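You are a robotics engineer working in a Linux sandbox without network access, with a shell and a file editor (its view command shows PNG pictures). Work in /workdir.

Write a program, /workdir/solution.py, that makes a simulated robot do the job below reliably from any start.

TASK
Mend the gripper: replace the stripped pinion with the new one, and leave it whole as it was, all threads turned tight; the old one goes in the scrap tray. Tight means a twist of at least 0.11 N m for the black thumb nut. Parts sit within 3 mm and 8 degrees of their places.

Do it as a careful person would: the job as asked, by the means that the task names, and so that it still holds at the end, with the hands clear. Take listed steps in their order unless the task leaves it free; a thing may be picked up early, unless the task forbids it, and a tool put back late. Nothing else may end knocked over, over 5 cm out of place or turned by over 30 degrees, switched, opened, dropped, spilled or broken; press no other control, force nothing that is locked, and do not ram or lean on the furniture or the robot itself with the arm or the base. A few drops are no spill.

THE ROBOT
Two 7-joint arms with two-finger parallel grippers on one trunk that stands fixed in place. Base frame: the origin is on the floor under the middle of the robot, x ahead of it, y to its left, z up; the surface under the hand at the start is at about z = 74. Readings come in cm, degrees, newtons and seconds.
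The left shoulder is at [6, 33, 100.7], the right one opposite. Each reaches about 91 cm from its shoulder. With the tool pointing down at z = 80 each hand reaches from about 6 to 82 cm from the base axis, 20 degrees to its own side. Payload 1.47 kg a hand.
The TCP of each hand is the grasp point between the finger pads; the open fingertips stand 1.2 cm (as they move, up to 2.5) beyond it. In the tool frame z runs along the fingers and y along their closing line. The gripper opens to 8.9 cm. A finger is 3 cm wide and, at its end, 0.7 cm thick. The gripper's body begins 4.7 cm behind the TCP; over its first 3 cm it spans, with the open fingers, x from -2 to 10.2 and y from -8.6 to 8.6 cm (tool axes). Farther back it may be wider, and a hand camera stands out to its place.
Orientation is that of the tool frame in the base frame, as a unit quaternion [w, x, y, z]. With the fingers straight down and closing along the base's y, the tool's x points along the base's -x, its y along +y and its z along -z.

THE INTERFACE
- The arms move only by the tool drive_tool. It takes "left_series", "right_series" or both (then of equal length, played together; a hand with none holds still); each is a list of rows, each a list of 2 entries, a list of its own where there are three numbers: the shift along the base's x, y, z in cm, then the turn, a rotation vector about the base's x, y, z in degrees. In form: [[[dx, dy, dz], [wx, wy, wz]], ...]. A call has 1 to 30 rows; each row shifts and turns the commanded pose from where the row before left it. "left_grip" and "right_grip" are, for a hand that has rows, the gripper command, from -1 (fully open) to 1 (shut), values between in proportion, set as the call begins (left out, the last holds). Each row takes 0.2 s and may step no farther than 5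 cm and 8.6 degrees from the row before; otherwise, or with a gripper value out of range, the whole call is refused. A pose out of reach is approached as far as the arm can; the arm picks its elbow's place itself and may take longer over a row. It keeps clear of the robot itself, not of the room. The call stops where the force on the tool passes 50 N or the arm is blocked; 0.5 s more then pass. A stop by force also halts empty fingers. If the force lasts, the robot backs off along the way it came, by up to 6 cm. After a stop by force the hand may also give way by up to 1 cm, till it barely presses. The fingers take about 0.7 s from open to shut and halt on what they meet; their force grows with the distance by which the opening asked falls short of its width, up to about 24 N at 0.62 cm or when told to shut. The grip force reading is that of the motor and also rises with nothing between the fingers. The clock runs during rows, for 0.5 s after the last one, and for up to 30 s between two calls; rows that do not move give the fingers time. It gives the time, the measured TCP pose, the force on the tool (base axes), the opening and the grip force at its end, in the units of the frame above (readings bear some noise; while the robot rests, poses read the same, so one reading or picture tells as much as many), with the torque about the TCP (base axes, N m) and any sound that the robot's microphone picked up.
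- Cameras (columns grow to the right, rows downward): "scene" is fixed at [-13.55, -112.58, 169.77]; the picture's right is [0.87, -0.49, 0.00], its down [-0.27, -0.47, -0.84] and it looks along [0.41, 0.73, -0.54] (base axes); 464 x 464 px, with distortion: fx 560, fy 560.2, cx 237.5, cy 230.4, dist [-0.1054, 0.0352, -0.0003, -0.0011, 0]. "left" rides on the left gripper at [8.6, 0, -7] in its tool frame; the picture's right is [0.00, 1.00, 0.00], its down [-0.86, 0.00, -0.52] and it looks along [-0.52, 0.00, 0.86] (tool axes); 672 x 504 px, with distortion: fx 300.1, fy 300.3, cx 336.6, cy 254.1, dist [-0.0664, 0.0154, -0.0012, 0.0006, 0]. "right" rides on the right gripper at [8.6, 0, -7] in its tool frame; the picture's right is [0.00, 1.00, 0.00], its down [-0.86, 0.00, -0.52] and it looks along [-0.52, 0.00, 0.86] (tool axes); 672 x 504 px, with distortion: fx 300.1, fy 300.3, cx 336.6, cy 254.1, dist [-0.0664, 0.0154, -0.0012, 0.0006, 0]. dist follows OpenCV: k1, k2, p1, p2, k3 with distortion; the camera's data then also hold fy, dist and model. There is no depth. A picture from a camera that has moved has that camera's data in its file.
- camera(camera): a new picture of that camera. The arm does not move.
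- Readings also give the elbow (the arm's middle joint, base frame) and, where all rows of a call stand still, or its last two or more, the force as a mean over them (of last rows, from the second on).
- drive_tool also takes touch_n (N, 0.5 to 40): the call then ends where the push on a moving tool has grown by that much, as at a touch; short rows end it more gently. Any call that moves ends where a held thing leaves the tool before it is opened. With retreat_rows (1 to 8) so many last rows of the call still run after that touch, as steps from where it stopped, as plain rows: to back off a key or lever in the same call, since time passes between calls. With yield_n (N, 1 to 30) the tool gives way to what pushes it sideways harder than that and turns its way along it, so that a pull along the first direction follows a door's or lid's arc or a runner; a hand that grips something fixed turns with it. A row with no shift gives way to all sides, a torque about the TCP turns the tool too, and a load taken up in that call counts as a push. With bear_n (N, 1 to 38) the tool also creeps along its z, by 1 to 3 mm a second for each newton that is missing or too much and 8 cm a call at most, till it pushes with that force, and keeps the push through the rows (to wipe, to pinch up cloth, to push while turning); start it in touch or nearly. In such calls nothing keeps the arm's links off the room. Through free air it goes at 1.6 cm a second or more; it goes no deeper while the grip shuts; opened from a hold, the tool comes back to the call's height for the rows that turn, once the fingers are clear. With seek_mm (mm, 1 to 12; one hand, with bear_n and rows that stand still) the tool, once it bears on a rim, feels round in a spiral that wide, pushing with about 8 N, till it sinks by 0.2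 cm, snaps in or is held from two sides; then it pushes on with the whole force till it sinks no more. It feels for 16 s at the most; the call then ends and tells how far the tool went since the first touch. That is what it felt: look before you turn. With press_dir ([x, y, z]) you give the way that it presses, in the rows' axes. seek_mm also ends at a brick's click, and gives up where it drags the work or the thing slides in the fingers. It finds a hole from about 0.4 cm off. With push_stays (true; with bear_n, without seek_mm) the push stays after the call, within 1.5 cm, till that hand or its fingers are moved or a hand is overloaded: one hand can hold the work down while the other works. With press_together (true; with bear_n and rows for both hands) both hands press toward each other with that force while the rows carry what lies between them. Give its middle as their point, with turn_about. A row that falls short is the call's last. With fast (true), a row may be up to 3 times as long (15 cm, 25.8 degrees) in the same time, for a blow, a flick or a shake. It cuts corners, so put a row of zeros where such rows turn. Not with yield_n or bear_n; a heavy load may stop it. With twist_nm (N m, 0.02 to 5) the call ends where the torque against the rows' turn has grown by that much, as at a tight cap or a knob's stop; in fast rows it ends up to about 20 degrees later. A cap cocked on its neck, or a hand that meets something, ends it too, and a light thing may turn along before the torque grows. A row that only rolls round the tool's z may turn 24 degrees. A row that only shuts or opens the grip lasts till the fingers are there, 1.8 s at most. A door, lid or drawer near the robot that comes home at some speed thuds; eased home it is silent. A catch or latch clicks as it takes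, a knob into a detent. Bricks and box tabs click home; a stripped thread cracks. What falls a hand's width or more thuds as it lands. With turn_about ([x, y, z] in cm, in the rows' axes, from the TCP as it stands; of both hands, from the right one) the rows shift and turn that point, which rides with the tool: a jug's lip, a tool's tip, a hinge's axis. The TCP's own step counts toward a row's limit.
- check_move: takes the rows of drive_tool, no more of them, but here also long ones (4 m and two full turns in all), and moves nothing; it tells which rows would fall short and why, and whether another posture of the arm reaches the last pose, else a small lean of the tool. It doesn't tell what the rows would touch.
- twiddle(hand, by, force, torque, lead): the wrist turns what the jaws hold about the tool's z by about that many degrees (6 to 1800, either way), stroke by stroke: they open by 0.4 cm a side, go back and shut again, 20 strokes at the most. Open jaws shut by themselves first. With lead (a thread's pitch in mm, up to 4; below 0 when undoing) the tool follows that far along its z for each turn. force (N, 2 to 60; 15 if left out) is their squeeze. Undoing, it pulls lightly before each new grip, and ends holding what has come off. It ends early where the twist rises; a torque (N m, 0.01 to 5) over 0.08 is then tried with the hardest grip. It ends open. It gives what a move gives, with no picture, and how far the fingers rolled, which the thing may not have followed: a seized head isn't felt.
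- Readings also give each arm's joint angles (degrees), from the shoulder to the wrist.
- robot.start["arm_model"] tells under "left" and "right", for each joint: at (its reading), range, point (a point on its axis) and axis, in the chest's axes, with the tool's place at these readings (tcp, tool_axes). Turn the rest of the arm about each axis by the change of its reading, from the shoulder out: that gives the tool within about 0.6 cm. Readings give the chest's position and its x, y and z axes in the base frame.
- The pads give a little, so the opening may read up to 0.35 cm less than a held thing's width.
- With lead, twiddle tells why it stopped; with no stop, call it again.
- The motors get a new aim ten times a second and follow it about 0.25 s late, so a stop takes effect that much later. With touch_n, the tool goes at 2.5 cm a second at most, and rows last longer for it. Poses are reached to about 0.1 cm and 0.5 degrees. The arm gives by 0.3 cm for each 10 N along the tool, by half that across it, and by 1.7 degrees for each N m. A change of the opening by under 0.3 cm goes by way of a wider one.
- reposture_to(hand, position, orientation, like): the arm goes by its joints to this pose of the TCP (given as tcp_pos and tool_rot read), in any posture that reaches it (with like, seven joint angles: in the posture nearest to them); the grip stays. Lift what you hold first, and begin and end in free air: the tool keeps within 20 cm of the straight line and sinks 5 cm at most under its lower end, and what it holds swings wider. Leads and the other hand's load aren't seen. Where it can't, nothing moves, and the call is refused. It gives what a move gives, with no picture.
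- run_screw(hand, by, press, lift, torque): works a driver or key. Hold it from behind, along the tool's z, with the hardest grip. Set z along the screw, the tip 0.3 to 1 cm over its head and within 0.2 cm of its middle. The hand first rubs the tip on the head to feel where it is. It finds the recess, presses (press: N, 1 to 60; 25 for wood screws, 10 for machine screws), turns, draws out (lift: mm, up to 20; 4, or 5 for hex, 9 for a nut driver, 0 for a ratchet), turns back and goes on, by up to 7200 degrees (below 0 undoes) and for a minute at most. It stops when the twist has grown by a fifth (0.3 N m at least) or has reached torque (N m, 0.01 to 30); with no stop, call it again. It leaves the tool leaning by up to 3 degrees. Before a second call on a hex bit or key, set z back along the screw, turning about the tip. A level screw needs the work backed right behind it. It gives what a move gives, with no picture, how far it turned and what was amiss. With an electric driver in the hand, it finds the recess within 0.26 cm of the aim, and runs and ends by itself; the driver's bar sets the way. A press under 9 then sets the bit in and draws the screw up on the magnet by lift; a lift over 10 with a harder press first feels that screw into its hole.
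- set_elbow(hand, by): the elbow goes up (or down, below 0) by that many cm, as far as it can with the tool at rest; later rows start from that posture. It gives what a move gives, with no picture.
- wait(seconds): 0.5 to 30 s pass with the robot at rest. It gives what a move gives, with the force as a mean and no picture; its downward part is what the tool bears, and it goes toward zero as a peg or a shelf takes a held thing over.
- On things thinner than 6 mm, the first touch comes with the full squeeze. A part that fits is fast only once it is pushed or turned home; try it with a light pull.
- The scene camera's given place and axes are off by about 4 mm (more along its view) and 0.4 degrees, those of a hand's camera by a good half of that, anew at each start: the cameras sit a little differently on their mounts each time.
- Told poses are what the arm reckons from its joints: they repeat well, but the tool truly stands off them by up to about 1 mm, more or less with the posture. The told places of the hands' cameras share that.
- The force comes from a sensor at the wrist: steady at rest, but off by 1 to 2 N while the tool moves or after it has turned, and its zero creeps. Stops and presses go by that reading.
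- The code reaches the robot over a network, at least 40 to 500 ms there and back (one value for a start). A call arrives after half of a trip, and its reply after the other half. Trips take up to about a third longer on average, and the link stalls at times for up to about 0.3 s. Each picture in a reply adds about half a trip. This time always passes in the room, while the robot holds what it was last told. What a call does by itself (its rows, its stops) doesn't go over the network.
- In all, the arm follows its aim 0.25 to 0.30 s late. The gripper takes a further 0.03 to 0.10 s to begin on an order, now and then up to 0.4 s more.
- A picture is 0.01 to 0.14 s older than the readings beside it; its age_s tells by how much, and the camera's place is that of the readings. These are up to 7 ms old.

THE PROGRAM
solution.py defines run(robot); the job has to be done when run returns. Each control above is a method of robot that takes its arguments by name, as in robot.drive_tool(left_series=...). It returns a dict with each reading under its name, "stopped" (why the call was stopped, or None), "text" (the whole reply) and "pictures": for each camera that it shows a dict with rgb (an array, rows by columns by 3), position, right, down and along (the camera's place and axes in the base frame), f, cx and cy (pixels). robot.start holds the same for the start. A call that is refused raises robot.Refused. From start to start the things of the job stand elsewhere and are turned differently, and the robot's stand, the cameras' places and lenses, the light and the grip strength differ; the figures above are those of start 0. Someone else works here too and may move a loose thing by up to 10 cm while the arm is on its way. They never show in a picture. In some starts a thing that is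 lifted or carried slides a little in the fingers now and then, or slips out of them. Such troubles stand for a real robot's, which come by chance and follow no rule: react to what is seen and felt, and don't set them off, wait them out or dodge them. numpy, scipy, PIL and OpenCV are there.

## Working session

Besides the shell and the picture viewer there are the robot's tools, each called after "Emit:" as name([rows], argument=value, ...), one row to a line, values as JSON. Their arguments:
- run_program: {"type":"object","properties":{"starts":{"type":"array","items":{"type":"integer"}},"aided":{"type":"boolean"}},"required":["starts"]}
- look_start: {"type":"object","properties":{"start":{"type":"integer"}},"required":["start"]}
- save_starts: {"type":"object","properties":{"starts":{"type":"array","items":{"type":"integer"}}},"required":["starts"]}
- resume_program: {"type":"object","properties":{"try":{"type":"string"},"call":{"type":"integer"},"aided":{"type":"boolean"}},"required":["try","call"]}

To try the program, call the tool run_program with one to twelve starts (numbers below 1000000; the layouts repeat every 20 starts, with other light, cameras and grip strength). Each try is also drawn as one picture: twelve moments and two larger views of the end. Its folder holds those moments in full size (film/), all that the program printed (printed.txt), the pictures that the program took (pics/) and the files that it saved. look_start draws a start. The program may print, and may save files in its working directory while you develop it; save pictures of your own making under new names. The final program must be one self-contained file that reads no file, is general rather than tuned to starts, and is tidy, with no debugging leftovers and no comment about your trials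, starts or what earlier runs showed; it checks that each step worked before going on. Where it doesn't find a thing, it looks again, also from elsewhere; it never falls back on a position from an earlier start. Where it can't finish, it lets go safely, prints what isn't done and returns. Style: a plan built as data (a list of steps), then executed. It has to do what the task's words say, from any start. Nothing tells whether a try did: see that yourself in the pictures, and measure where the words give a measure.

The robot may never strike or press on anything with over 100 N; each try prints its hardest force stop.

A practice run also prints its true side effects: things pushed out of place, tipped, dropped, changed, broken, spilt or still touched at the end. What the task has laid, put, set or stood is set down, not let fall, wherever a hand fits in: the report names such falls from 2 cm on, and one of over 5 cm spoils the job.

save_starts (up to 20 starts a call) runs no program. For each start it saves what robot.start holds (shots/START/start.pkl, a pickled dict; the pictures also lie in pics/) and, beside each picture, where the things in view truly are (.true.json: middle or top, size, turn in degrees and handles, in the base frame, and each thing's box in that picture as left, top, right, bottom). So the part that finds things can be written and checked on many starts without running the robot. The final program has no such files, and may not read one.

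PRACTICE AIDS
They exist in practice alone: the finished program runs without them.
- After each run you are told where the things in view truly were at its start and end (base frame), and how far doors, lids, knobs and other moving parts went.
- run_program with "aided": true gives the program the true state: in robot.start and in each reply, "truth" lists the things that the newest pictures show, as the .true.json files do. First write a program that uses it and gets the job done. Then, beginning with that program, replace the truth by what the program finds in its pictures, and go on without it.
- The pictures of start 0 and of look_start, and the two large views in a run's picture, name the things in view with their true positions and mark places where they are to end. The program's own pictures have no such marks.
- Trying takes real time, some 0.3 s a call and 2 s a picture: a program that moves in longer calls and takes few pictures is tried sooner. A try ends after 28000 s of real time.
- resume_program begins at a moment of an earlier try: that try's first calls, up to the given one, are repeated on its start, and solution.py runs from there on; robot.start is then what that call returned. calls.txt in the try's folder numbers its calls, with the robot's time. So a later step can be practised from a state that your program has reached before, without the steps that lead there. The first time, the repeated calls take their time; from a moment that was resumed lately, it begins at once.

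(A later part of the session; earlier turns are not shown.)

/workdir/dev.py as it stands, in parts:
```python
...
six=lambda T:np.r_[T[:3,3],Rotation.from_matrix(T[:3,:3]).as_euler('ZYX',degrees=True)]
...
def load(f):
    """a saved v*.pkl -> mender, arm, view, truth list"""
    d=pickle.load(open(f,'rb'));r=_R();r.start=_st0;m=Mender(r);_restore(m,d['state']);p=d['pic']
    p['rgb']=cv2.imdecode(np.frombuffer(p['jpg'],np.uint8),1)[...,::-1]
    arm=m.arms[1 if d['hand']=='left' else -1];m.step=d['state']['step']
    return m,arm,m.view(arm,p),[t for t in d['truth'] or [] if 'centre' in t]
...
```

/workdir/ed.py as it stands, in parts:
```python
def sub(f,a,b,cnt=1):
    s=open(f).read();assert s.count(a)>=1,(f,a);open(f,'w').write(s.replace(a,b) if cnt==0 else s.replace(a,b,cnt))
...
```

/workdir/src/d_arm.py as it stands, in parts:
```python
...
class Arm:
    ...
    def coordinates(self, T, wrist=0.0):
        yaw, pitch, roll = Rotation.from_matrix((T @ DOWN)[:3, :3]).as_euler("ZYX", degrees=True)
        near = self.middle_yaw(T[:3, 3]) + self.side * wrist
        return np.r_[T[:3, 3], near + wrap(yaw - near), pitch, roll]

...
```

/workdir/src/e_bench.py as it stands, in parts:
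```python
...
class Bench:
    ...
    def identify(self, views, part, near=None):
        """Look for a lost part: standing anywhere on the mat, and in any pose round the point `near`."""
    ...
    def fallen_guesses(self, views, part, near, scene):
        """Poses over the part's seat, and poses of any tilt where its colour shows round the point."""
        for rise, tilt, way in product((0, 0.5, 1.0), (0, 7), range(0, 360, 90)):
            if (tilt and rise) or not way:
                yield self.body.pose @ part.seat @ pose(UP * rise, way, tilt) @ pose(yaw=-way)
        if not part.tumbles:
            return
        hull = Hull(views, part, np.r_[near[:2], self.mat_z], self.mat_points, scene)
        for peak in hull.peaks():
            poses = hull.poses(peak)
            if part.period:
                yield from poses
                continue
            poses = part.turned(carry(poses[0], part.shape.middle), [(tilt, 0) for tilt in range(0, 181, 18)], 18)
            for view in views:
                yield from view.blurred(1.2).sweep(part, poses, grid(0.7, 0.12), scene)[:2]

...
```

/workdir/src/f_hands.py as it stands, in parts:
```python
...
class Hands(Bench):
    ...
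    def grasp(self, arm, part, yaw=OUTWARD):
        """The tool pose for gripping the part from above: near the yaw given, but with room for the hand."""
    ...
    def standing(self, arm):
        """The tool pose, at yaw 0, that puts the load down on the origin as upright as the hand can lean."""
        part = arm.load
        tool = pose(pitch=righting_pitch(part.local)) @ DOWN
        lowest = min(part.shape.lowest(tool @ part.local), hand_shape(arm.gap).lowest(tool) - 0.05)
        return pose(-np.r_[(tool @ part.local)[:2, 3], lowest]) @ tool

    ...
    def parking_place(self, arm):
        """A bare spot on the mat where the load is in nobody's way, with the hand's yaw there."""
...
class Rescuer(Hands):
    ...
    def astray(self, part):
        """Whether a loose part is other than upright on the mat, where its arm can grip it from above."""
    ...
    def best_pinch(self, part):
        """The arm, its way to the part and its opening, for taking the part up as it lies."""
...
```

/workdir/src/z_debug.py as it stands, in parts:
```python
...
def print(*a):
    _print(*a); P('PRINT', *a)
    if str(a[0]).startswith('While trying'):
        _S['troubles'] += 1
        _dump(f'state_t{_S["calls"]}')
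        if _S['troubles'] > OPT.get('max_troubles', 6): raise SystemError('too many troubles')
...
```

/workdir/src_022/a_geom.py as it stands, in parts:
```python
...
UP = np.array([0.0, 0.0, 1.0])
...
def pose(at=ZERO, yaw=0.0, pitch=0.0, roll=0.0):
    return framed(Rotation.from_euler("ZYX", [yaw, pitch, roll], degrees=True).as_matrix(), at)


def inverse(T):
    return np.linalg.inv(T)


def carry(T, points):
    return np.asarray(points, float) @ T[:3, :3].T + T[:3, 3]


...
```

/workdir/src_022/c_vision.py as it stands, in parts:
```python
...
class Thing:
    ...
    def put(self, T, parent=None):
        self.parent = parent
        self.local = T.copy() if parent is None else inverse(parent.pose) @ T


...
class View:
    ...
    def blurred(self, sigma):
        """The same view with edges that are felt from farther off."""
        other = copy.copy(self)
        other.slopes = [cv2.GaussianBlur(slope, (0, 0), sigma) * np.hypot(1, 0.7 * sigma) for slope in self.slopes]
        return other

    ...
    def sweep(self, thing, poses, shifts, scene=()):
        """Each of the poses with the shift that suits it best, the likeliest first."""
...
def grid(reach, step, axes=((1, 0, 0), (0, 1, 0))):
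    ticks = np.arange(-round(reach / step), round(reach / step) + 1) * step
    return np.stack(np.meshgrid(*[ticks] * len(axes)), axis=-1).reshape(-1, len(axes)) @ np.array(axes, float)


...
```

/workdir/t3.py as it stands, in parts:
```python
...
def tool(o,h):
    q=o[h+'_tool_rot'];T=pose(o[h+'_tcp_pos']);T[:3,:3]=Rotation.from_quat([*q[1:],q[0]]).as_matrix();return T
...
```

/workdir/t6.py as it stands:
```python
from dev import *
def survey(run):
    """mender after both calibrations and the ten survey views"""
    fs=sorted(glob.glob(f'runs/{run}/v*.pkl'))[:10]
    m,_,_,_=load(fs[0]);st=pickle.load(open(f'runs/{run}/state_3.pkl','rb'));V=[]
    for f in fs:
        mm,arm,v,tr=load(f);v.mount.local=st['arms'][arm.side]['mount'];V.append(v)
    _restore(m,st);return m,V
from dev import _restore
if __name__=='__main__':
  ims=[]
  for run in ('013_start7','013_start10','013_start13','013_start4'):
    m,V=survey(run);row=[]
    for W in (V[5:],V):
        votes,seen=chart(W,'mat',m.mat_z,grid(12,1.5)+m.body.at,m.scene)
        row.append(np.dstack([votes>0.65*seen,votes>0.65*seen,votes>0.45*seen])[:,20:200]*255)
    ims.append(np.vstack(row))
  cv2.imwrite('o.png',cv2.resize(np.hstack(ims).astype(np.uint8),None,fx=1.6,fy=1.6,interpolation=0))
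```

```bash
cd /workdir && cat src/g_job.py src/z_debug.py build.py stage.py
```

```text
# ---------------------------------------------------------------- the steps of the job

TIGHTEN_TO = 0.11 + 0.05  # N m: what the task asks, and a margin for the scatter of the wrist's readings


class Mender(Rescuer):
    """The steps of the job. Each checks its outcome, raises Trouble if it is amiss, and can be begun again."""

    def spot_gripper(self, views):
        """Place the body roughly where the views agree on two orange fingers above teal. Gives whether they do."""
        orange, teal = (chart(views, {colour: 3 / len(views)}, CELLS + UP * (self.mat_z + z), self.mat_points)[0] ** 3
                        for colour, z in (("orange", 7.5), ("teal", 4.5)))
        blades = [np.roll(cv2.blur(orange, (7, 7)), round(side * POST[1] / CELL), axis=0) for side in (1, -1)]
        score = blades[0] * blades[1] * cv2.blur(teal, (round(12 / CELL), round(16 / CELL)))
        self.body.lost = score.max() < 30
        if not self.body.lost:
            self.body.put(pose(CELLS.reshape(-1, 3)[score.argmax()] + UP * self.mat_z))
        return not self.body.lost

    def find_gripper(self):
        """Look in the first pictures, then from above several places on the bench."""
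        pictures = self.robot.start["pictures"]
        views = [self.view(arm, pictures[arm.name]) for arm in self.arms.values()] + [View(pictures["scene"])]
        places = self.mat_points.mean(axis=0) + [[0, 0, 0], [0, 18, 0], [0, -18, 0], [14, 0, 0]]
        looks = (self.look_round(self.alone(self.nearer(at)), at, CLEAR_HEIGHT) for at in places)
        if not (self.spot_gripper(views) or any(map(self.spot_gripper, looks))):
            raise Trouble("the gripper cannot be found")

    def touch_mat(self, arm):
        free = cv2.distanceTransform(self.bare.astype(np.uint8), cv2.DIST_L2, 3) * CELL
        spots = CELLS[::3, ::3][free[::3, ::3] > 3.5] + UP * (self.mat_z + tip_length(1.8))
        for spot in spots[np.argsort(length(spots - self.body.at - [-10, 14 * arm.side, 0]))]:
            goal = pose(spot, arm.side * OUTWARD) @ DOWN
            if self.room(arm, [goal], FULL_GAP) > 1.5:
                break
        else:
            raise Trouble("there is no bare spot on the mat")
        self.travel(arm, raised(goal, 3.5))
        arm.grip(1.8)
        if arm.move(raised(goal, 0.6), pace=0.5, touch=4):
            arm.move(raised(goal, -1.5), pace=0.1, touch=2)
        z = arm.tool.at[2] - tip_length(1.8) - 0.03
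        arm.shift(UP * 3.5)
        if abs(z - self.mat_z) > 0.35:
            self.bare[length((CELLS - spot)[..., :2]) < 4] = False
            raise Trouble("the hand came down on something other than the mat")
        self.mat_z = z

    def calibrate(self, side):
        """Find how the hand's camera really sits, from pictures of the gripper taken from all sides."""
        arm, body = self.arms[side], self.body
        if body.lost:
            self.find_gripper()
        self.stand_clear()
        arm.mount.local = np.eye(4)
        views = self.look_round(arm, body.at, 15.7)
        seen = []
        for view in views:
            soft, turned = view.blurred(2.5), [body.pose @ pose(yaw=yaw) for yaw in (-3, 0, 3)]
            guesses = [T for z in np.linspace(-1.2, 1.2, 9)
                       for T in soft.sweep(body, turned, grid(1.2, 0.2) + z * UP, self.scene)[:1]]
            seen.append(best_fit([view], body, guesses, [0.3, 0.3, 0.3, 0.5, 0.5, 3], self.scene)[0])
        middle = np.median([T[:3, 3] for T in seen], axis=0)
        body.put(pose([*middle[:2], self.mat_z], np.median([yaw_of(T) for T in seen])))
        arm.move(body.pose @ end(side) @ pose([-2 * side, 8, 14], OUTWARD) @ DOWN)
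        views.append(self.look(arm))
        shown = [body, self.cover, self.old_pinion, *self.nuts.values(), *self.fingers.values()]
        free = {arm.mount: [0.3, 0.3, 0.3, 0.4, 0.4, 0.4]}
        refine(views, free, shown, reaches=(12, 10, 8, 6, 5, 4))
        free[body] = [0.1, 0.1, 0.0, 0.2, 0.2, 0.5]
        free.update({finger: [0.1, 0.1, 0.03, 1, 2, 1] for finger in self.fingers.values()})
        refine(views, free, shown, reaches=(4, 3, 3, 2, 2, 1.5, 1.5))
        if min(view.support(body, self.scene) for view in views) < SEEN:
            self.spot_gripper(views)
            raise Trouble("the pictures of the gripper do not agree")
        self.map_mat(views)
        for part in (self.tray, self.new_pinion):
            part.lost = True
            self.identify(views, part)
        self.touch_mat(arm)
        body.local[2, 3] = self.mat_z
        refine(views, free, shown, reaches=(6, 4, 3, 2, 1.5, 1.5))
        arm.calibrated = True

    def pull_finger(self, side):
        finger = self.fingers[side]
        if self.mounted(finger):
            arm = self.steadied(side)
            self.take(arm, finger)
            if not arm.shift(UP * 1.6, pace=0.12, touch=25):
                self.release(arm, self.body)
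                raise Trouble(f"the {finger.name} does not come off")
            self.park(arm)

    def nut_stroke(self, arm):
        """The lowest and highest yaw of a stroke that suits the wrist and keeps clear of the other hand."""
        far = min(315, arm.side * arm.aim[3] + WRIST_LIMIT - arm.wrist)
        return sorted([arm.side * ACROSS, arm.side * far])

    def nut_grip(self, nut, rise):
        """Where the TCP grips a nut that stands this far up its stud."""
        return carry(self.body.pose @ nut.seat, UP * (rise + nut.grip + tip_length(nut.width)))

    def reach_nut(self, arm, nut, stroke_end):
        """Put the open fingers round the nut, at one end of a stroke. Gives how far up its stud it stands."""
        self.approach(arm, nut)
        arm.move(pose(self.nut_grip(nut, 2.2), arm.aim[3]) @ DOWN)
        self.confirm(self.look(arm), self.body, nut)
        rise = float(np.clip(nut.offset[2], 0, THREAD_LENGTH))
        self.reach_down(arm, nut, pose(self.nut_grip(nut, rise), stroke_end(self.nut_stroke(arm))) @ DOWN)
        return rise

    def undo_nut(self, side):
        nut = self.nuts[side]
        if not self.mounted(nut):
            return
        arm = self.steadied(side)
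        rise = self.reach_nut(arm, nut, min)
        while rise < 2 * THREAD_LENGTH:
            low, high = self.nut_stroke(arm)
            rise += THREAD_PITCH * (high - low) / 360
            grip = self.nut_grip(nut, min(rise, THREAD_LENGTH))
            arm.roll(high - arm.aim[3], gap=0)
            self.check_grip(arm, nut)
            if rise > THREAD_LENGTH + 0.03:
                if arm.shift(UP * 0.7, pace=0.1, touch=4):
                    nut.put(pose(arm.tool.at - UP * (nut.grip + tip_length(nut.width))))
                    self.check_grip(arm, nut)
                    self.hold(arm, nut)
                    arm.shift(UP * 1.0)
                    return self.park(arm)
                arm.move(pose(grip, high) @ DOWN)
            arm.roll(low - arm.aim[3], gap=2.4, to=grip)
        raise Trouble(f"the {nut.name} does not come off")

    def lift_cover(self):
        if self.mounted(self.cover):
            self.cover.side = self.cover.side or -self.nearer(self.new_pinion.at)
            arm = self.alone(self.cover.side)
            self.pick_up(arm, self.cover)
            self.park(arm)

    def scrap_pinion(self):
        pinion, tray = self.old_pinion, self.tray
        arm = self.alone(self.nearer(tray.at))
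        self.pick_up(arm, pinion)

        def place(yaw):
            return pose([*tray.at[:2], self.mat_z + TRAY_FLOOR], yaw)

        def merit(yaw):
            goal = place(yaw) @ self.standing(arm)
            room = min(self.room(arm, [goal], pinion.opening, tray), 1.5)
            return 10 * arm.reaches(goal) + room - abs(arm.coordinates(goal)[3] - arm.aim[3]) / 300

        yaw = max(ALL_ROUND, key=merit)
        self.travel(arm, raised(place(yaw), 7) @ self.standing(arm))
        self.confirm(self.look(arm), tray)
        self.set_down(arm, place(yaw))
        if not self.sight(self.look(arm), tray):
            pinion.lost = True
            self.lose(tray, "has been moved")
        pinion.put(pinion.pose, tray)

    def gauge_racks(self, arm):
        """Measure both racks. Gives how far out from its place each one stands."""
        self.travel(arm, level(self.body.pose) @ pose([0, 0, 12], arm.side * ACROSS) @ DOWN)
        arm.grip(FULL_GAP)
        self.confirm(self.look(arm), self.body, *self.racks.values())
        return [rack.offset[1] for rack in self.racks.values()]

    def centre_racks(self, arm):
        """Slide a rack that was gauged off its place back there, by closing the hand on its post."""
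        for _ in range(4):
            rack = max(self.racks.values(), key=lambda rack: abs(rack.offset[1]))
            if abs(rack.offset[1]) < 0.14:
                return
            at = carry(self.body.pose @ end(rack.side), [POST[0] + 1.15, POST[1], COVER_TOP + 0.3 + tip_length(1)])
            arm.grip(1.6 + 2 * abs(rack.offset[1]))
            self.reach_down(arm, rack, pose(at, arm.aim[3]) @ DOWN)
            arm.grip(1.0)
            arm.grip(1.8)
            arm.shift(UP * 3, pace=1.5)
            self.gauge_racks(arm)
        raise Trouble("the racks do not stay in their places")

    def fit_pinion(self):
        """Mesh the pinion with both racks in their places: it then has a tooth pointing at each."""
        pinion, arm = self.new_pinion, self.alone(self.nearer(self.new_pinion.at))
        if not self.mounted(pinion):
            self.gauge_racks(arm)
            self.centre_racks(arm)
            self.pick_up(arm, pinion)
            tooth = 360 / TEETH
            yaw = tooth * round((arm.side * (OUTWARD - tooth / 2) + yaw_of(DOWN @ pinion.local)) / tooth)
            mesh = np.degrees(np.mean([rack.offset[1] for rack in self.racks.values()]) / PITCH_RADIUS)
            self.insert(arm, lambda view: pinion.seat @ pose(yaw=yaw + mesh))
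            arm.roll(-mesh)
            self.release(arm, self.body)
            self.rise_and_confirm(arm, pinion)
        if np.ptp(self.gauge_racks(arm)) > 0.3 or pinion.offset[2] > 0.2:
            self.pick_up(arm, pinion)
            self.park(arm)
            raise Trouble("the pinion does not mesh evenly with the racks")
        self.centre_racks(arm)

    def fit_cover(self):
        cover = self.cover
        if not self.mounted(cover):
            arm = self.alone(cover.side)
            self.pick_up(arm, cover)
            self.insert(arm, lambda view: cover.seat)
            self.release(arm, self.body)
            self.rise_and_confirm(arm, cover)
        if cover.offset[2] > 0.2:
            self.lift_cover()
            raise Trouble("the cover does not go down on its seat")

    def screw_down(self, arm, nut):
        """Turn the nut on till three strokes, each from a fresh grip, have met the twist. Gives whether they did."""
        rise, firm = self.reach_nut(arm, nut, max), 0
        while rise > -0.3:
            start, (low, high) = arm.aim[3], self.nut_stroke(arm)
            pace = 23.5 if rise > 0.03 and not firm else 8
            if not arm.roll(low - start, gap=0, to=arm.aim[:3] - 0.1 * UP, pace=pace, twist_nm=TIGHTEN_TO):
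                firm += 1
                if firm == 3:
                    return True
                arm.roll(max(low - arm.aim[3], -70), pace=3)
            self.check_grip(arm, nut)
            rise -= THREAD_PITCH * (start - arm.aim[3]) / 360
            arm.roll(high - arm.aim[3], gap=2.4, to=self.nut_grip(nut, max(rise, 0) + 0.1))
        return False

    def fit_nut(self, side):
        nut, arm = self.nuts[side], self.steadied(side)
        if not self.mounted(nut):
            self.pick_up(arm, nut)
            yaw = OUTWARD + yaw_of(DOWN @ nut.local)
            self.insert(arm, lambda view: nut.seat @ pose(yaw=yaw))
            self.release(arm, self.body)
        tight = self.screw_down(arm, nut)
        arm.grip(nut.opening)
        self.rise_and_confirm(arm, nut)
        if nut.offset[2] > 0.2:
            self.undo_nut(side)
            raise Trouble(f"the {nut.name} does not run down its thread")
        if not tight:
            self.take(arm, nut)
            if not arm.shift(UP * 1.9, pace=0.1, touch=4):
                self.release(arm, self.body)
                raise Trouble(f"the {nut.name} is not tight yet")
            self.park(arm)
            nut.put(nut.pose @ nut.upturn)
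            raise Trouble(f"the {nut.name} has not taken the thread: it needs turning over")

    def fit_finger(self, side):
        finger, rack, arm = self.fingers[side], self.racks[side], self.steadied(side)

        def over_post(view):
            if view:
                self.confirm(view, rack)
            top = carry(inverse(rack.seat) @ rack.local, UP * POST_HEIGHT)
            return finger.seat @ pose(top * [1, 1, 0])

        if self.mounted(finger):
            self.take(arm, finger)
        else:
            self.pick_up(arm, finger)
            self.insert(arm, over_post)
        if "snap" not in arm.heard:
            arm.shift(UP * -(self.height_over_seat(finger) + 0.8), pace=0.1, touch=15)
        if "snap" not in arm.heard:
            if arm.shift(UP * 0.6, pace=0.06, touch=3):
                raise Trouble(f"the {finger.name} does not hold on its post")
            arm.shift(UP * -1.2, pace=0.1, touch=15)
        self.release(arm, self.body)
        self.rise_and_confirm(arm, finger)
        if finger.offset[2] > 0.25:
            raise Trouble(f"the {finger.name} is not down on its post")

    def inspect(self):
        """Measure the whole gripper from all sides. Slide its fingers back if they have moved along their slots."""
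        views = self.look_round(self.alone(1), self.body.at, 15.7)
        parts = [*self.fingers.values(), *self.nuts.values(), self.cover, self.new_pinion]
        self.confirm(views[-1], self.body, *parts[:2])
        refine(views, {self.body: ON_MAT, **{part: part.play for part in parts}}, [self.body, *parts])
        outward = np.mean([finger.offset[1] for finger in parts[:2]])
        if abs(outward) > 0.18:
            arm = self.steadied(1)
            self.take(arm, self.fingers[1])
            arm.shift(-outward * self.body.pose[:3, 1], pace=0.1, touch=6)
            self.release(arm, self.body)
            raise Trouble("the fingers had moved along their slots")
        for part in parts:
            if not self.mounted(part) or length(part.offset) > 0.3 or tilt_of(part.local) > 8:
                raise Trouble(f"the {part.name} is off its place")


LEFT, RIGHT = 1, -1
ATTEMPTS = 8
PLAN = [
    ("find the gripper", Mender.find_gripper),
    ("calibrate the right camera", Mender.calibrate, RIGHT),
    ("calibrate the left camera", Mender.calibrate, LEFT),
    ("find the tray and the new pinion", Mender.find_lost),
    ("pull off the left finger", Mender.pull_finger, LEFT),
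    ("pull off the right finger", Mender.pull_finger, RIGHT),
    ("undo the right nut", Mender.undo_nut, RIGHT),
    ("undo the left nut", Mender.undo_nut, LEFT),
    ("lift off the cover", Mender.lift_cover),
    ("put the stripped pinion in the scrap tray", Mender.scrap_pinion),
    ("fit the new pinion", Mender.fit_pinion),
    ("fit the cover", Mender.fit_cover),
    ("fit and tighten the left nut", Mender.fit_nut, LEFT),
    ("fit and tighten the right nut", Mender.fit_nut, RIGHT),
    ("press on the right finger", Mender.fit_finger, RIGHT),
    ("press on the left finger", Mender.fit_finger, LEFT),
    ("inspect the gripper", Mender.inspect),
    ("take the hands away", Mender.stand_clear),
]


def attempt(mender, name, action, *arguments):
    """Carry out one step, setting things right and beginning it again if it goes wrong."""
    for count in range(ATTEMPTS):
        try:
            if count:
                mender.recover()
            action(mender, *arguments)
            return True
        except Trouble as trouble:
            print(f"While trying to {name}: {trouble}")
    return False


def run(robot):
    mender = Mender(robot)
    for number, step in enumerate(PLAN):
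        if not attempt(mender, *step):
            print("Not done: " + "; ".join(name for name, *_ in PLAN[number:]) + ".")
            for wind_up in (mender.free_hands, mender.stand_clear) * 2:
                try:
                    wind_up()
                except Trouble as trouble:
                    print(f"While letting go: {trouble}")
            return
    print("The gripper is mended and the stripped pinion is in the scrap tray.")


# ======================= DEVELOPMENT HOOKS =======================
import pickle, base64, time, traceback, os, zlib
np.set_printoptions(precision=2, suppress=True, linewidth=200)
_S = dict(calls=0, clock=0, truth={}, mender=None, pic=0, troubles=0, view=None)
_print = print
def P(*a):
    with open('log.txt', 'a') as f: _print(*a, file=f)
def print(*a):
    _print(*a); P('PRINT', *a)
    if str(a[0]).startswith('While trying'):
        _S['troubles'] += 1
        _dump(f'state_t{_S["calls"]}')
        if _S['troubles'] > OPT.get('max_troubles', 6): raise SystemError('too many troubles')
def _six(T): return np.r_[T[:3, 3], Rotation.from_matrix(T[:3, :3]).as_euler('ZYX', degrees=True)]
class _Robot:
    def __init__(s, r): s.r = r; s.start = r.start; s.Refused = r.Refused; s.note(r.start)
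    def note(s, o):
        _S['clock'] = o.get('clock', _S['clock'])
        if o.get('truth'): _S['truth'] = [t for t in o['truth'] if 'centre' in t]
    def camera(s, **k):
        o = s.r.camera(**k); _S['calls'] += 1; s.note(o); p = o['pictures'][k['camera']]
        P(f"#{_S['calls']} camera {k['camera']}")
        m = _S['mender']
        pickle.dump(dict(pic={**{a: b for a, b in p.items() if a != 'rgb'}, 'jpg': cv2.imencode('.png', np.asarray(p['rgb'])[..., ::-1])[1].tobytes()}, hand=k['camera'], state=_state(m), truth=o.get('truth')), open(f"v{_S['calls']:04d}.pkl", 'wb'))
        return o
    def check_move(s, **k):
        o = s.r.check_move(**k); _S['calls'] += 1; P(f"#{_S['calls']} check", o['text'][:120]); return o
    def drive_tool(s, **k):
        h = 'left' if 'left_series' in k else 'right'; rows = np.array(k[h + '_series']).reshape(-1, 6)
        try: o = s.r.drive_tool(**k)
        except s.Refused as e: _S['calls'] += 1; P('REFUSED', e, rows); raise
        _S['calls'] += 1; s.note(o); q = o[h + '_tool_rot']
        e = (Rotation.from_quat([*q[1:], q[0]]) * Rotation.from_quat([0, 1, 0, 0])).as_euler('ZYX', degrees=True)
        ex = ' | '.join(l for l in o['text'].split('\n') if not l.startswith(('left_', 'right_', 'chest', 'clock', 'left joints', 'right joints', 'stops so')))
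        P(f"#{_S['calls']} {o['clock']} {h[0]} n{len(rows)} d{rows.sum(0).round(2).tolist()}", {a: round(b, 2) for a, b in k.items() if 'series' not in a}, '->', o[h + '_tcp_pos'], e.round(1).tolist(), 'F', o[h + '_force'], 'Tz', o[h + '_torque'][2], 'g', o[h + '_finger_gap'], o[h + '_grip_force'], 'j7', o[h + '_joint angles'][6], ex.replace('the force on the tool changed by as much as was asked', 'TOUCH')[:170].split('; the commanded')[0])
        return o
    def __getattr__(s, n):
        def f(**k):
            o = getattr(s.r, n)(**k); _S['calls'] += 1; s.note(o); P(f"#{_S['calls']}", n, k.get('hand'), o.get(k.get('hand', 'left') + '_joint angles'), o.get('stopped')); return o
        return f
def _state(m):
    return dict(parts={p.name: (p.local, p.parent and p.parent.name, p.lost, {a: b for a, b in vars(p).items() if a in ('side',)}) for p in m.parts},
                arms={s: dict(aim=a.aim, mount=a.mount.local, camera=a.camera, shoulder=a.shoulder, load=a.load and a.load.name, tool=a.tool.local, gap=a.gap, load_width=a.load_width, load_measured=a.load_measured) for s, a in m.arms.items()},
                leaflet=m.leaflet.local, mat_z=m.mat_z, mat_points=m.mat_points, bare=np.packbits(m.bare), near_mat=np.packbits(m.near_mat), steadier=m.steadier and m.steadier.side, step=_S.get('step'), calls=_S['calls'])
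def _restore(m, st):
    by = {t.name: t for t in [*m.parts, *[a.tool for a in m.arms.values()]]}
    for n, (l, par, lost, ex) in st['parts'].items(): by[n].local, by[n].parent, by[n].lost = l.copy(), by.get(par), lost; vars(by[n]).update(ex)
    for s, d in st['arms'].items():
        a = m.arms[s]; a.aim, a.mount.local, a.camera, a.load, a.tool.local, a.gap = d['aim'], d['mount'], d['camera'], by.get(d['load']), d['tool'], d['gap']; a.calibrated = True; a.load_width = d.get('load_width', 0); a.load_measured = d.get('load_measured', True)
    m.leaflet.local, m.mat_z, m.mat_points, m.steadier = st['leaflet'], st['mat_z'], st['mat_points'], m.arms.get(st['steadier'])
    m.bare, m.near_mat = (np.unpackbits(st[k])[:m.bare.size].reshape(m.bare.shape) > 0 for k in ('bare', 'near_mat'))
def _dump(n): pickle.dump(_state(_S['mender']), open(n + '.pkl', 'wb'))
_N = dict(body='gripper body', tray='scrap tray', rack='rack', finger='gripper finger', nut='nut', cover='cover')
def _err(part):
    c = [t for t in _S['truth'] if _N.get(part.kind, part.name) in t['name']]
    if not c: return ''
    k = part.shape.corners; mid = (k.min(0) + k.max(0)) / 2
    if part.kind == 'rack': mid[0] = -.2
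    mid = carry(part.pose, mid); t = min(c, key=lambda t: length(mid - t['centre']))
    return f"err {mid - t['centre']} true yaw {t['yaw']} tilt {t['tilt']}"
_bf = best_fit
def best_fit(*a, **k):
    r = _bf(*a, **k); _S.setdefault('sup', []).append(round(float(r[1]), 2)); return r
def _wrap(name, after):
    f = getattr(Mender, name)
    def g(self, *a, **k):
        _S['sup'] = []; t = time.process_time(); r = f(self, *a, **k); P('   ', name, *after(self, r, *a), 'sup', _S['sup'][-8:], f'{time.process_time() - t:.1f}s'); return r
    setattr(Mender, name, g)
_wrap('sight', lambda m, r, v, p: (p.name, r, _six(inverse(p.seat) @ p.local if m.mounted(p) else p.pose), _err(p)))
_weigh = Mender.weigh
def _weigh2(*a):
    s = list(_S.get('sup', [])); r = _weigh(*a); _S['sup'] = sorted(s + [round(float(r[0]), 2)]); return r
Mender.weigh = _weigh2
_wrap('identify', lambda m, r, v, p, at=None: (p.name, r, m.mounted(p), _six(p.pose), 'tilt', round(tilt_of(p.pose)), 'rel', p.at - m.body.at, _err(p)))
_wrap('best_pinch', lambda m, r, p: (p.name, r[0].name, r[0].coordinates(r[1][-1]), r[2], round(righting_pitch(inverse(r[1][-1]) @ p.pose))))
_wrap('parking_place', lambda m, r, a: (_six(r)[:4] - [*m.body.at, 0],))
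_wrap('sight_load', lambda m, r, v, a: (a.load.name, _six(DOWN @ a.load.local), 'now', round(v.support(a.load), 2), _err(a.load)))
_wrap('hold', lambda m, r, a, p: (p.name, _six(DOWN @ p.local), _err(p)))
_wrap('calibrate', lambda m, r, s: (_six(m.arms[s].mount.local), m.mat_z, _six(m.body.pose), _err(m.body)))
_wrap('inspect', lambda m, r: ([(p.name, p.offset) for p in m.parts if m.mounted(p)],))
_attempt = attempt
def attempt(mender, name, *a):
    _S['step'] = [s[0] for s in _PLAN].index(name)
    if _S['step'] >= OPT.get('stop', 99): raise SystemError('planned stop')
    P(f"=== STEP {_S['step']} {name} call {_S['calls']} t {_S['clock']}"); _dump(f"state_{_S['step']}")
    return _attempt(mender, name, *a)
_PLAN, _run, _init = list(PLAN), run, Mender.__init__
def _init2(self, robot):
    _S['mender'] = self
    if STATE:
        st = pickle.loads(zlib.decompress(base64.b64decode(STATE)))
        pic = dict(rgb=np.zeros((20, 20, 3)), right=[1, 0, 0], down=[0, 1, 0], along=[0, 0, 1], position=[0, 0, 0], f=1, cx=1, cy=1)
        robot.start = {**robot.r.wait(seconds=0.5), 'arm_model': {h: {'point': [[6, 33 * s, 0]]} for h, s in (('left', 1), ('right', -1))}, 'pictures': dict(left=pic, right=pic)}
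        _init(self, robot); _restore(self, st); _S['calls'] = st['calls'] + 1; del PLAN[:st['step']]; _S['step'] = st['step']
        if OPT.get('pre'): exec(OPT['pre'], globals(), dict(m=self))
    else: _init(self, robot)
Mender.__init__ = _init2
def run(robot):
    try: _run(_Robot(robot))
    except Exception as e: P(str(e) if isinstance(e, SystemError) else traceback.format_exc()); _print(traceback.format_exc().splitlines()[-1])
    P('END', _S['clock']); [P('  T', t['name'], t['centre'], t['yaw'], t['tilt']) for t in _S['truth']]
"""build.py [final] [state=path.pkl] [stop=N] [max_troubles=N] [pre=code] [extra=file]"""
import sys,glob,base64,zlib
src=''.join(open(f).read() for f in sorted(glob.glob('src/[a-y]_*.py')))
if 'final' not in sys.argv:
    o=dict(a.split('=',1) for a in sys.argv[1:]);o={k:int(v) if v.isdigit() else v for k,v in o.items()}
    st=base64.b64encode(zlib.compress(open(o.pop('state'),'rb').read())) if 'state' in o else None
    src+=f'\n\nOPT={o!r}\nSTATE={st!r}\n'+open('src/z_debug.py').read()+(open(o['extra']).read() if 'extra' in o else '')
compile(src,'solution.py','exec');open('solution.py','w').write(src);print(len(src.splitlines()),'lines')

def lay(m, part, k):
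    if _S.get('laid') == k: return
    _S['laid'] = k; rng = _S['rng']
    arm = m.alone(part.side or m.nearer(part.at)); m.approach(arm, part)
    C = [(me + rng.uniform(0, 1.5), T, w) for me, T, w in m.pinches(part) if arm.reaches(T) and arm.coordinates(T)[4] < -20 and w < 2
         and (part.kind != 'finger' or k % 2 or (pose(pitch=55) @ DOWN @ inverse(T) @ part.pose)[2, 1] < -.5)]
    for _, T, w in sorted(C, key=lambda c: -c[0]):
        way = [raised(T @ pose(UP * -3), 6), T @ pose(UP * -3), T]
        if all(m.clears(U, w + 1.4, .2) for U in way) and arm.can_pass(way[0], T): break
    else: return P('STAGE no pinch')
    arm.grip(w + 1.4); m.travel(arm, way[0]); arm.move(*way[1:], pace=.5, touch=5); arm.grip(0)
    part.put(part.pose, arm.tool); arm.load, arm.load_width = part, arm.gap; arm.shift(UP * 5, pace=1)
    tool = pose(pitch=55) @ DOWN
    low = min(carry(tool @ part.local, part.shape.corners)[:, 2].min(), carry(tool, hand_shape(arm.gap).corners)[:, 2].min() - .05)
    st = pose(-np.r_[carry(tool @ part.local, part.shape.middle)[:2], low]) @ tool
    for i in range(3000):
        r = (6 + part.shape.radius if k % 2 else 12) + i / 400; at = m.body.at + [rng.uniform(-r, r), rng.uniform(-r - 2, r + 2), 0]; G = pose(at, rng.uniform(0, 360)) @ st
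        if arm.reaches(G) and m.room(arm, [G, raised(G, 3), raised(G, 7)], 4) > .5 and length((at - m.body.at)[:2] - [-3.5, 17]) > 8 and arm.can_pass(raised(tool_pose(arm.aim), 8), raised(G, 14), G): break
    m.travel(arm, raised(G, 5)); arm.move(raised(G, .5), pace=.5, touch=4); arm.move(raised(G, -.3), pace=.1, touch=2)
    m.release(arm); arm.shift(UP * 6, pace=1); P('STAGED', part.name, k, at - m.body.at, tilt_of(part.pose))
    m.lose(part, 'was laid on its side')
def askew(m, k):
    if _S.get('laid') == k: return
    _S['laid'] = k; part = m.cover
    arm = m.alone(1 if part.at[1] > m.body.at[1] else -1); m.pick_up(arm, part)
    x, y, turn = ((.8, .5, 8), (-1.6, 1.2, -20), (-2.6, 2.2, 35))[k]
    yaw = 180 * round((ACROSS + yaw_of(DOWN @ part.local)) / 180)
    G = m.body.pose @ part.seat @ pose([x, y, 0], yaw + turn) @ inverse(part.local)
    m.travel(arm, raised(G, 4)); arm.move(G, pace=.15, touch=2); m.release(arm); arm.shift(UP * 6, pace=1); P('STAGED cover', k)
    m.lose(part, 'was laid askew')
CASES = {(40.21, 22.91, 106.63): 'nut', (39.13, 24.68, 109.17): 'nut', (43.56, 25.28, 105.09): 'finger', (41.23, 20.84, 104.58): 'cover'}
_run2 = run
def run(robot):
    seed = int(np.asarray(robot.start['pictures']['left']['rgb']).sum()); _S['rng'] = np.random.default_rng(seed)
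    kind = ([c for at, c in CASES.items() if length(np.subtract(at, robot.start['left_tcp_pos'])) < .1] + ['full'])[0]; P('CASE', kind); _print('CASE', kind)
    if kind == 'full': return _run2(robot)
    get = dict(finger=lambda m: m.fingers[1], nut=lambda m: m.nuts[1], pinion=lambda m: m.new_pinion).get(kind)
    lays = lambda n: [(f'lay {k}', lambda m, k: lay(m, get(m), k), k) for k in range(n)]
    new = PLAN[:4] + dict(finger=[PLAN[4]] + lays(4) + [PLAN[15]], nut=[PLAN[4], PLAN[7]] + lays(2)[seed // 7 % 2:][:1] + [PLAN[12]], pinion=lays(2),
                          cover=PLAN[4:9] + [(f'lay {k}', askew, k) for k in range(3)] + [PLAN[11]])[kind] + PLAN[-1:]
    PLAN[:] = new; _PLAN[:] = new
    _note = _Robot.note
    def note(s, o):
        _note(s, o)
        if _S['clock'] > OPT.get('until', 750): raise SystemError('time')
    _Robot.note = note
    _run2(robot)
```

```bash
cd /workdir && cat dev.py mock.py ed.py && diff -r src src_022
```

```text
import pickle,glob,json,sys,time,os
for f in sorted(glob.glob('src/[a-y]_*.py')): exec(compile(open(f).read(),f,'exec'))
from mont import mont
np.set_printoptions(precision=2,suppress=True,linewidth=200)
six=lambda T:np.r_[T[:3,3],Rotation.from_matrix(T[:3,:3]).as_euler('ZYX',degrees=True)]
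def pic(f): return list(pickle.load(open(f+'.pkl','rb'))['pictures'].values())[0]
def draw(v,things,scene=(),sc=3,pad=15,crop=True):
    im=cv2.resize(np.clip(255*(v.rgb[...,::-1]/255)**.7,0,255).astype(np.uint8),None,fx=sc,fy=sc,interpolation=cv2.INTER_CUBIC);al=[]
    for t in things:
        _,px,n=v.edges(t,[*things,*scene])
        if not len(px):continue
        off,s=v.match(px,n,1.5);al.append(px)
        for p,o,w in zip(px,off,s): cv2.circle(im,tuple(np.round((p+.5)*sc-.5).astype(int)),1,(0,255,0) if w>.2 and abs(o)<.7 else (0,0,255),-1)
    if not al or not crop: return np.ascontiguousarray(im[::-1,::-1])
    al=np.vstack(al);a=(np.maximum(al.min(0)-pad,0)*sc).astype(int);b=((al.max(0)+pad)*sc).astype(int)
    return np.ascontiguousarray(im[a[1]:b[1],a[0]:b[0]][::-1,::-1])
class _R: pass
_dbg=open('src/z_debug.py').read()
exec(_dbg[_dbg.index('def _restore'):_dbg.index('def _dump')])
_st0=pickle.load(open('shots/8/start.pkl','rb'))
def load(f):
    """a saved v*.pkl -> mender, arm, view, truth list"""
    d=pickle.load(open(f,'rb'));r=_R();r.start=_st0;m=Mender(r);_restore(m,d['state']);p=d['pic']
    p['rgb']=cv2.imdecode(np.frombuffer(p['jpg'],np.uint8),1)[...,::-1]
    arm=m.arms[1 if d['hand']=='left' else -1];m.step=d['state']['step']
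    return m,arm,m.view(arm,p),[t for t in d['truth'] or [] if 'centre' in t]
def rawv(v): return np.ascontiguousarray(np.clip(255*(v.rgb[::-1,::-1,::-1]/255)**.8,0,255).astype(np.uint8))
from t6 import *
import dev
from dev import _st0
class Mock:
    class Refused(Exception): pass
    def __init__(s,m): s.m=m;s.start=_st0;s.T={a.name:tool_pose(a.aim) for a in m.arms.values()};s.yaw={a.name:a.aim[3] for a in m.arms.values()};s.g={a.name:a.gap for a in m.arms.values()};s.n=0
    def rep(s,stop=None,tz=0,txt=''):
        o=dict(stopped=stop,text=txt)
        for a in s.m.arms.values():
            h=a.name;T=s.T[h];q=Rotation.from_matrix(T[:3,:3]).as_quat()
            o.update({h+'_tcp_pos':T[:3,3].copy(),h+'_tool_rot':[q[3],*q[:3]],h+'_joint angles':[0]*6+[a.side*(s.yaw[h]-a.middle_yaw(T[:3,3]))],h+'_finger_gap':s.g[h],h+'_torque':[0,0,tz]})
        return o
    def check_move(s,**k): assert len(list(k.values())[0])<=30;return dict(text='every row is in reach')
    def reposture_to(s,**k): return s.rep()
    def drive_tool(s,**k):
        h='left' if 'left_series' in k else 'right';a=s.m.arms[1 if h=='left' else -1];s.n+=1
        if h+'_grip' in k:
            s.g[h]=(1-k[h+'_grip'])*4.45
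            if s.g[h]==0: s.g[h]=7 if s.m.steadier is a else s.want.width
        assert len(k[h+'_series'])<=30
        for d,w in k[h+'_series']:
            assert length(d)<=5 and (length(w)<=8.6 or (length(w)<=24 and not length(d))),(d,w)
            s.T[h]=framed(Rotation.from_rotvec(w,degrees=True).as_matrix()@s.T[h][:3,:3],s.T[h][:3,3]+d);s.yaw[h]+=wrap(yaw_of(s.T[h]@DOWN)-s.yaw[h])
        if 'twist_nm' in k and np.random.rand()<.2: return s.rep('as asked')
        return s.rep(None,.2*(s.g[h]<2),'heard: snap')
def mock(run):
    m,V=survey(run);m.map_mat(V[5:]);r=Mock(m);m.robot=r
    for a in m.arms.values(): a.robot=r
    m.look=lambda arm:V[5]
    def sight(v,p):
        if hasattr(p,'width'): r.want=p
        if m.mounted(p): p.local=p.seat.copy()
        return True
    m.sight=sight
    def ident(v,p,at=None): p.lost=False;p.put(pose([*p.at[:2],m.mat_z],yaw_of(p.pose)));return True
    m.identify=ident
    return m,r
dev.best_fit=lambda v,p,g,*a:(g[0],1);dev.refine=lambda *a,**k:None
if __name__=="__main__":
  for run in sys.argv[1:]:
    m,r=mock(run);pp=m.parking_place;o=[]
    def pp2(a):
        t=time.time();T=pp(a);o.append((a.load.name[:9],*(six(T)[[0,1,3]]-[*m.body.at[:2],0]).round().astype(int).tolist(),round(time.time()-t,1)));return T
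    m.parking_place=pp2
    print(run,all(attempt(m,*s) for s in PLAN[4:]),r.n,o)
def sub(f,a,b,cnt=1):
    s=open(f).read();assert s.count(a)>=1,(f,a);open(f,'w').write(s.replace(a,b) if cnt==0 else s.replace(a,b,cnt))
def between(f,a,b,new):
    s=open(f).read();i=s.index(a);j=s.index(b,i) if b else len(s);open(f,'w').write(s[:i]+new+s[j:])
A,B,C,D,E,F,G,Z=['src/'+n+'.py' for n in 'a_geom b_parts c_vision d_arm e_bench f_hands g_job z_debug'.split()]
diff -r src/d_arm.py src_022/d_arm.py
31,32c31
<         self.mount = Thing(self.name + " camera", None, np.eye(4))
<         self.calibrated = self.cramped = False
---
>         self.mount, self.calibrated = Thing(self.name + " camera", None, np.eye(4)), False
84d82
<             self.cramped = False
126c124
<             self.aim, self.cramped = self.measured.copy(), True
---
>             self.aim = self.measured.copy()
diff -r src/e_bench.py src_022/e_bench.py
28c28
<                   width=4.0, opening=5.4, grip=0.55, yaws=[ACROSS], entry=1.5, home=0.4, swing=0.6,
---
>                   width=4.0, opening=5.4, grip=0.55, yaws=[0, 180], entry=1.5, home=0.4, swing=0.6,
57,64d56
<     def likeliest(self, T):
<         """Of the poses that look just like this one, the one that agrees with how the part was expected to lie."""
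<         if self.kind == "nut" and T[:3, 2] @ [*self.pose[:2, 2], 1] < 0:
<             return T @ self.upturn
<         if self.period == 180 and T[:3, 0] @ self.pose[:3, 0] < 0:
<             return T @ pose(yaw=180)
<         return T
< 
178c170,171
<             T = part.likeliest(T)
---
>             if part.kind == "nut" and T[:3, 2] @ [*part.pose[:2, 2], 1] < 0:
>                 T = T @ part.upturn  # both its ends look alike: go by how it was expected to lie
diff -r src/f_hands.py src_022/f_hands.py
28,29c28,29
<     def route(self, arm, goal):
<         """Poses that lead up, across and down to the goal, no higher than the things in between call for."""
---
>     def travel(self, arm, goal):
>         """Go up, across and down to the goal, no higher than the things in between call for."""
37,40c37,38
<         return [T for T, z in ((way[0], arm.aim[2]), (way[-1], goal[2, 3])) if height > z + 0.3] + [goal]
< 
<     def travel(self, arm, goal):
<         arm.move(*self.route(arm, goal), pace=2.5 if arm.load else 3.5)
---
>         corners = [T for T, z in ((way[0], arm.aim[2]), (way[-1], goal[2, 3])) if height > z + 0.3]
>         arm.move(*corners, goal, pace=2.5 if arm.load else 3.5)
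43c41
<         """Take an arm out of the other one's way, and into its usual posture."""
---
>         """Take an arm out of the other one's way."""
50,54c48,49
<             try:
<                 self.travel(arm, pose(rest, arm.side * 240) @ DOWN)
<             finally:
<                 if arm.aim[2] > self.mat_z + 12 and self.room(arm, [arm.tool.pose], arm.gap) > 4:
<                     arm.reposture()
---
>             self.travel(arm, pose(rest, arm.side * 240) @ DOWN)
>             arm.reposture()
99c94
<     def approach(self, arm, part):
---
>     def approach(self, arm, part, yaw=OUTWARD):
103c98
<             self.travel(arm, raised(self.grasp(arm, part), LOOK_HEIGHT))
---
>             self.travel(arm, raised(self.grasp(arm, part, yaw), LOOK_HEIGHT))
132,133c127,128
<     def take(self, arm, part):
<         self.reach_down(arm, part, self.approach(arm, part))
---
>     def take(self, arm, part, yaw=OUTWARD):
>         self.reach_down(arm, part, self.approach(arm, part, yaw))
138,139c133,134
<     def pick_up(self, arm, part):
<         self.take(arm, part)
---
>     def pick_up(self, arm, part, yaw=OUTWARD):
>         self.take(arm, part, yaw)
188c183
<         askew = yaw_of(standing @ part.local) + part.yaws[0] if part.period else 0
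---
>         askew = yaw_of(standing @ part.local) + part.yaws[0] if part.period == 360 else 0
199c194
<                         and arm.can_pass(*self.route(arm, raised(goal, 3.5)), goal)):
---
>                         and arm.can_pass(raised(goal, 10), goal)):
330c325
<                     and arm.can_pass(*self.route(arm, way[0]), T)):
---
>                     and arm.can_pass(raised(way[0], 8), T)):
357,362c352,355
<                 with suppress(Trouble):
<                     if not arm.load:
<                         arm.grip(max(arm.gap + 0.8, 2.5))
<                     arm.shift(-arm.tool.pose[:3, 2] * (3 if arm.load else LOOK_HEIGHT), pace=0.5, touch=15)
<             if arm.load and arm.cramped:
<                 self.withdraw(arm)
---
>                 if not arm.load:
>                     arm.grip(max(arm.gap + 0.8, 2.5))
>                 arm.shift(-arm.tool.pose[:3, 2] * (3 if arm.load else LOOK_HEIGHT), pace=0.5, touch=15)
>         for arm in self.arms.values():
diff -r src/g_job.py src_022/g_job.py
138,140c138,139
<             self.cover.side = self.cover.side or -self.nearer(self.new_pinion.at)
<             arm = self.alone(self.cover.side)
<             self.pick_up(arm, self.cover)
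---
>             arm = self.alone(-self.nearer(self.new_pinion.at))
>             self.pick_up(arm, self.cover, ACROSS)
210,212c209,212
<             arm = self.alone(cover.side)
<             self.pick_up(arm, cover)
<             self.insert(arm, lambda view: cover.seat)
---
>             arm = self.alone(1 if cover.at[1] > self.body.at[1] else -1)
>             self.pick_up(arm, cover, ACROSS)
>             yaw = 180 * round((ACROSS + yaw_of(DOWN @ cover.local)) / 180)
>             self.insert(arm, lambda view: cover.seat @ pose(yaw=yaw))
342c342
<             for wind_up in (mender.free_hands, mender.stand_clear) * 2:
---
>             for wind_up in (mender.free_hands, mender.stand_clear):
diff -r src/z_debug.py src_022/z_debug.py
44c44
<     return dict(parts={p.name: (p.local, p.parent and p.parent.name, p.lost, {a: b for a, b in vars(p).items() if a in ('side',)}) for p in m.parts},
---
>     return dict(parts={p.name: (p.local, p.parent and p.parent.name, p.lost, {a: b for a, b in vars(p).items() if a in ('slid', 'mark')}) for p in m.parts},
```

```bash
cd /workdir && time python3 mock.py 015_start5 2>&1 | tail -40
```

```text
While trying to fit and tighten the right nut: the right nut has not taken the thread: it needs turning over
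015_start5 True 419 [('left fing', -11, 8, -180, 0.1), ('right fin', -11, -8, 90, 0.1), ('right nut', -11, -15, 90, 0.1), ('left nut', -16, 13, -90, 0.1), ('cover', -15, -23, -180, 0.4), ('right nut', -11, -15, 90, 0.1), ('right nut', -13, -29, 90, 0.6)]
real	0m8.430s
user	0m7.189s
sys	0m0.206s
```

```bash
cd /workdir && cat > /tmp/e.py <<'EOF'
from ed import *
sub(E,'''        if not part.tumbles:
            return
''','''        if not part.tumbles:
            poses = [self.body.pose @ part.seat @ pose(UP * rise, yaw) for rise in (1.0, 1.5) for yaw in range(-45, 46, 3)]
            for view in views:
                yield from view.blurred(1.5).sweep(part, poses, grid(3, 0.12), scene)[:2]
            return
''')
EOF
python3 - < /tmp/e.py
cat > /tmp/t.py <<'EOF'
from dev import *
V=[]
for n in (250,252,254,256):
    m,a,v,tr=load(f'runs/023_start58/v{n:04d}.pkl');V.append(v)
p=m.cover;t=time.time()
w=m.weigh;L=[]
def w2(*a):
    r=w(*a);L.append((round(r[0],2),six(inverse(m.body.pose@p.seat)@r[1])));return r
m.weigh=w2
print(m.identify(V,p,p.at),time.time()-t,six(inverse(m.body.pose@p.seat)@p.pose),carry(p.pose,p.shape.middle),[ (t['centre'],t['yaw'],t['tilt']) for t in tr if 'cover' in t['name']])
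for l in sorted(L,key=lambda l:-l[0])[:10]:print(l)
EOF
python3 - < /tmp/t.py
```

```text
True 20.78858208656311 [0.74 0.59 1.53 8.33 0.11 0.42] [58.97  3.66 82.2 ] [([59.0, 3.6, 82.1], -82.0, 0)]
(np.float64(0.72), array([0.74, 0.59, 1.54, 8.34, 0.11, 0.42]))
(np.float64(0.72), array([0.74, 0.59, 1.54, 8.34, 0.11, 0.42]))
(np.float64(0.72), array([0.74, 0.59, 1.54, 8.34, 0.11, 0.42]))
(np.float64(0.72), array([0.74, 0.59, 1.54, 8.34, 0.11, 0.42]))
(np.float64(0.72), array([0.74, 0.59, 1.54, 8.34, 0.11, 0.42]))
(np.float64(0.72), array([0.74, 0.59, 1.53, 8.33, 0.11, 0.43]))
(np.float64(0.72), array([0.74, 0.59, 1.54, 8.34, 0.11, 0.42]))
(np.float64(0.72), array([0.74, 0.59, 1.53, 8.33, 0.11, 0.42]))
(np.float64(0.24), array([-0.07,  0.05,  0.36,  0.62,  7.17,  0.36]))
(np.float64(0.22), array([ -1.1 , -25.13,  -5.07,  -3.49,   0.15,   0.26]))
```

```bash
cd /workdir && cat > /tmp/t.py <<'EOF'
from dev import *
V=[]
for n in (250,252,254,256):
    m,a,v,tr=load(f'runs/023_start58/v{n:04d}.pkl');V.append(v)
p=m.cover;t=time.time()
print(m.identify(V,p,p.at))
for a in m.arms.values(): a.can_pass=lambda *g:True
for side in (1,-1):
    p.side=side;T0=p.pose.copy()
    print('astray',m.astray(p));t=time.time()
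    arm,way,gap=m.best_pinch(p);print(arm.name,arm.coordinates(way[-1]),gap,time.time()-t)
    arm.tool.local=way[-1];arm.aim=arm.coordinates(way[0]);p.put(p.pose,arm.tool);arm.load=p;arm.gap=4
    pl=m.parking_place(arm);rest=pl@m.standing(arm)@p.local;print(six(pl)[:4]-[*m.body.at,0],six(rest));arm.load=None;p.put(rest);print('astray after',m.astray(p),m.arms[side].coordinates(m.grasp(m.arms[side],p)))
    p.put(T0)
EOF
python3 - < /tmp/t.py; cat t13.py | head -30
```

```text
True
astray True
left [ 58.97   3.65  84.6  188.6   -0.    -0.43] 5.4 0.18651556968688965
[-10.84  22.92   0.03 -90.  ] [47.4  26.   74.86 90.    0.    0.  ]
astray after False [ 47.4  26.   77.8 270.   -0.    0. ]
astray True
right [  58.97    3.65   84.6  -171.4    -0.     -0.43] 5.4 0.1860048770904541
[ -15.34  -24.78    0.03 -180.  ] [ 42.9  -21.7   74.86   0.     0.     0.  ]
astray after False [  42.9  -21.7   77.8 -180.    -0.     0. ]
from mock import *
m,r=mock('015_start5')
for s in PLAN[4:8]: attempt(m,*s)
def show(p,T):
    p.put(raised(T,m.mat_z-carry(T,p.shape.corners)[:,2].min()))
    try:
        arm,way,gap=m.best_pinch(p);loc=inverse(way[-1])@p.pose
        p.put(loc,None);p.parent=arm.tool;arm.load=p;arm.gap=p.width;S=m.standing(arm);arm.load=None
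        print('  ',arm.name[0],arm.coordinates(way[-1])[3:].round(),round(gap,1),'left',round(tilt_of(pose(pitch=180+righting_pitch(loc))@loc)),'need',round(righting_pitch(loc)),'mid',carry(loc,p.shape.middle),'fall',carry(S@loc,p.shape.corners)[:,2].min().round(2))
    except Trouble as e: print(e)
for p,rests in ((m.fingers[1],m.fingers[1].rests[1:]),(m.nuts[1],[(90,0),(180,0)]),(m.new_pinion,[(115,0),(180,0)])):
    T0=p.pose
    for rest in rests:
        print(p.name,rest)
        for yaw in (0,90,180,270): show(p,pose(T0[:3,3]+[0,3,0],yaw,*rest)@pose(-p.shape.middle))
    p.put(T0)
```

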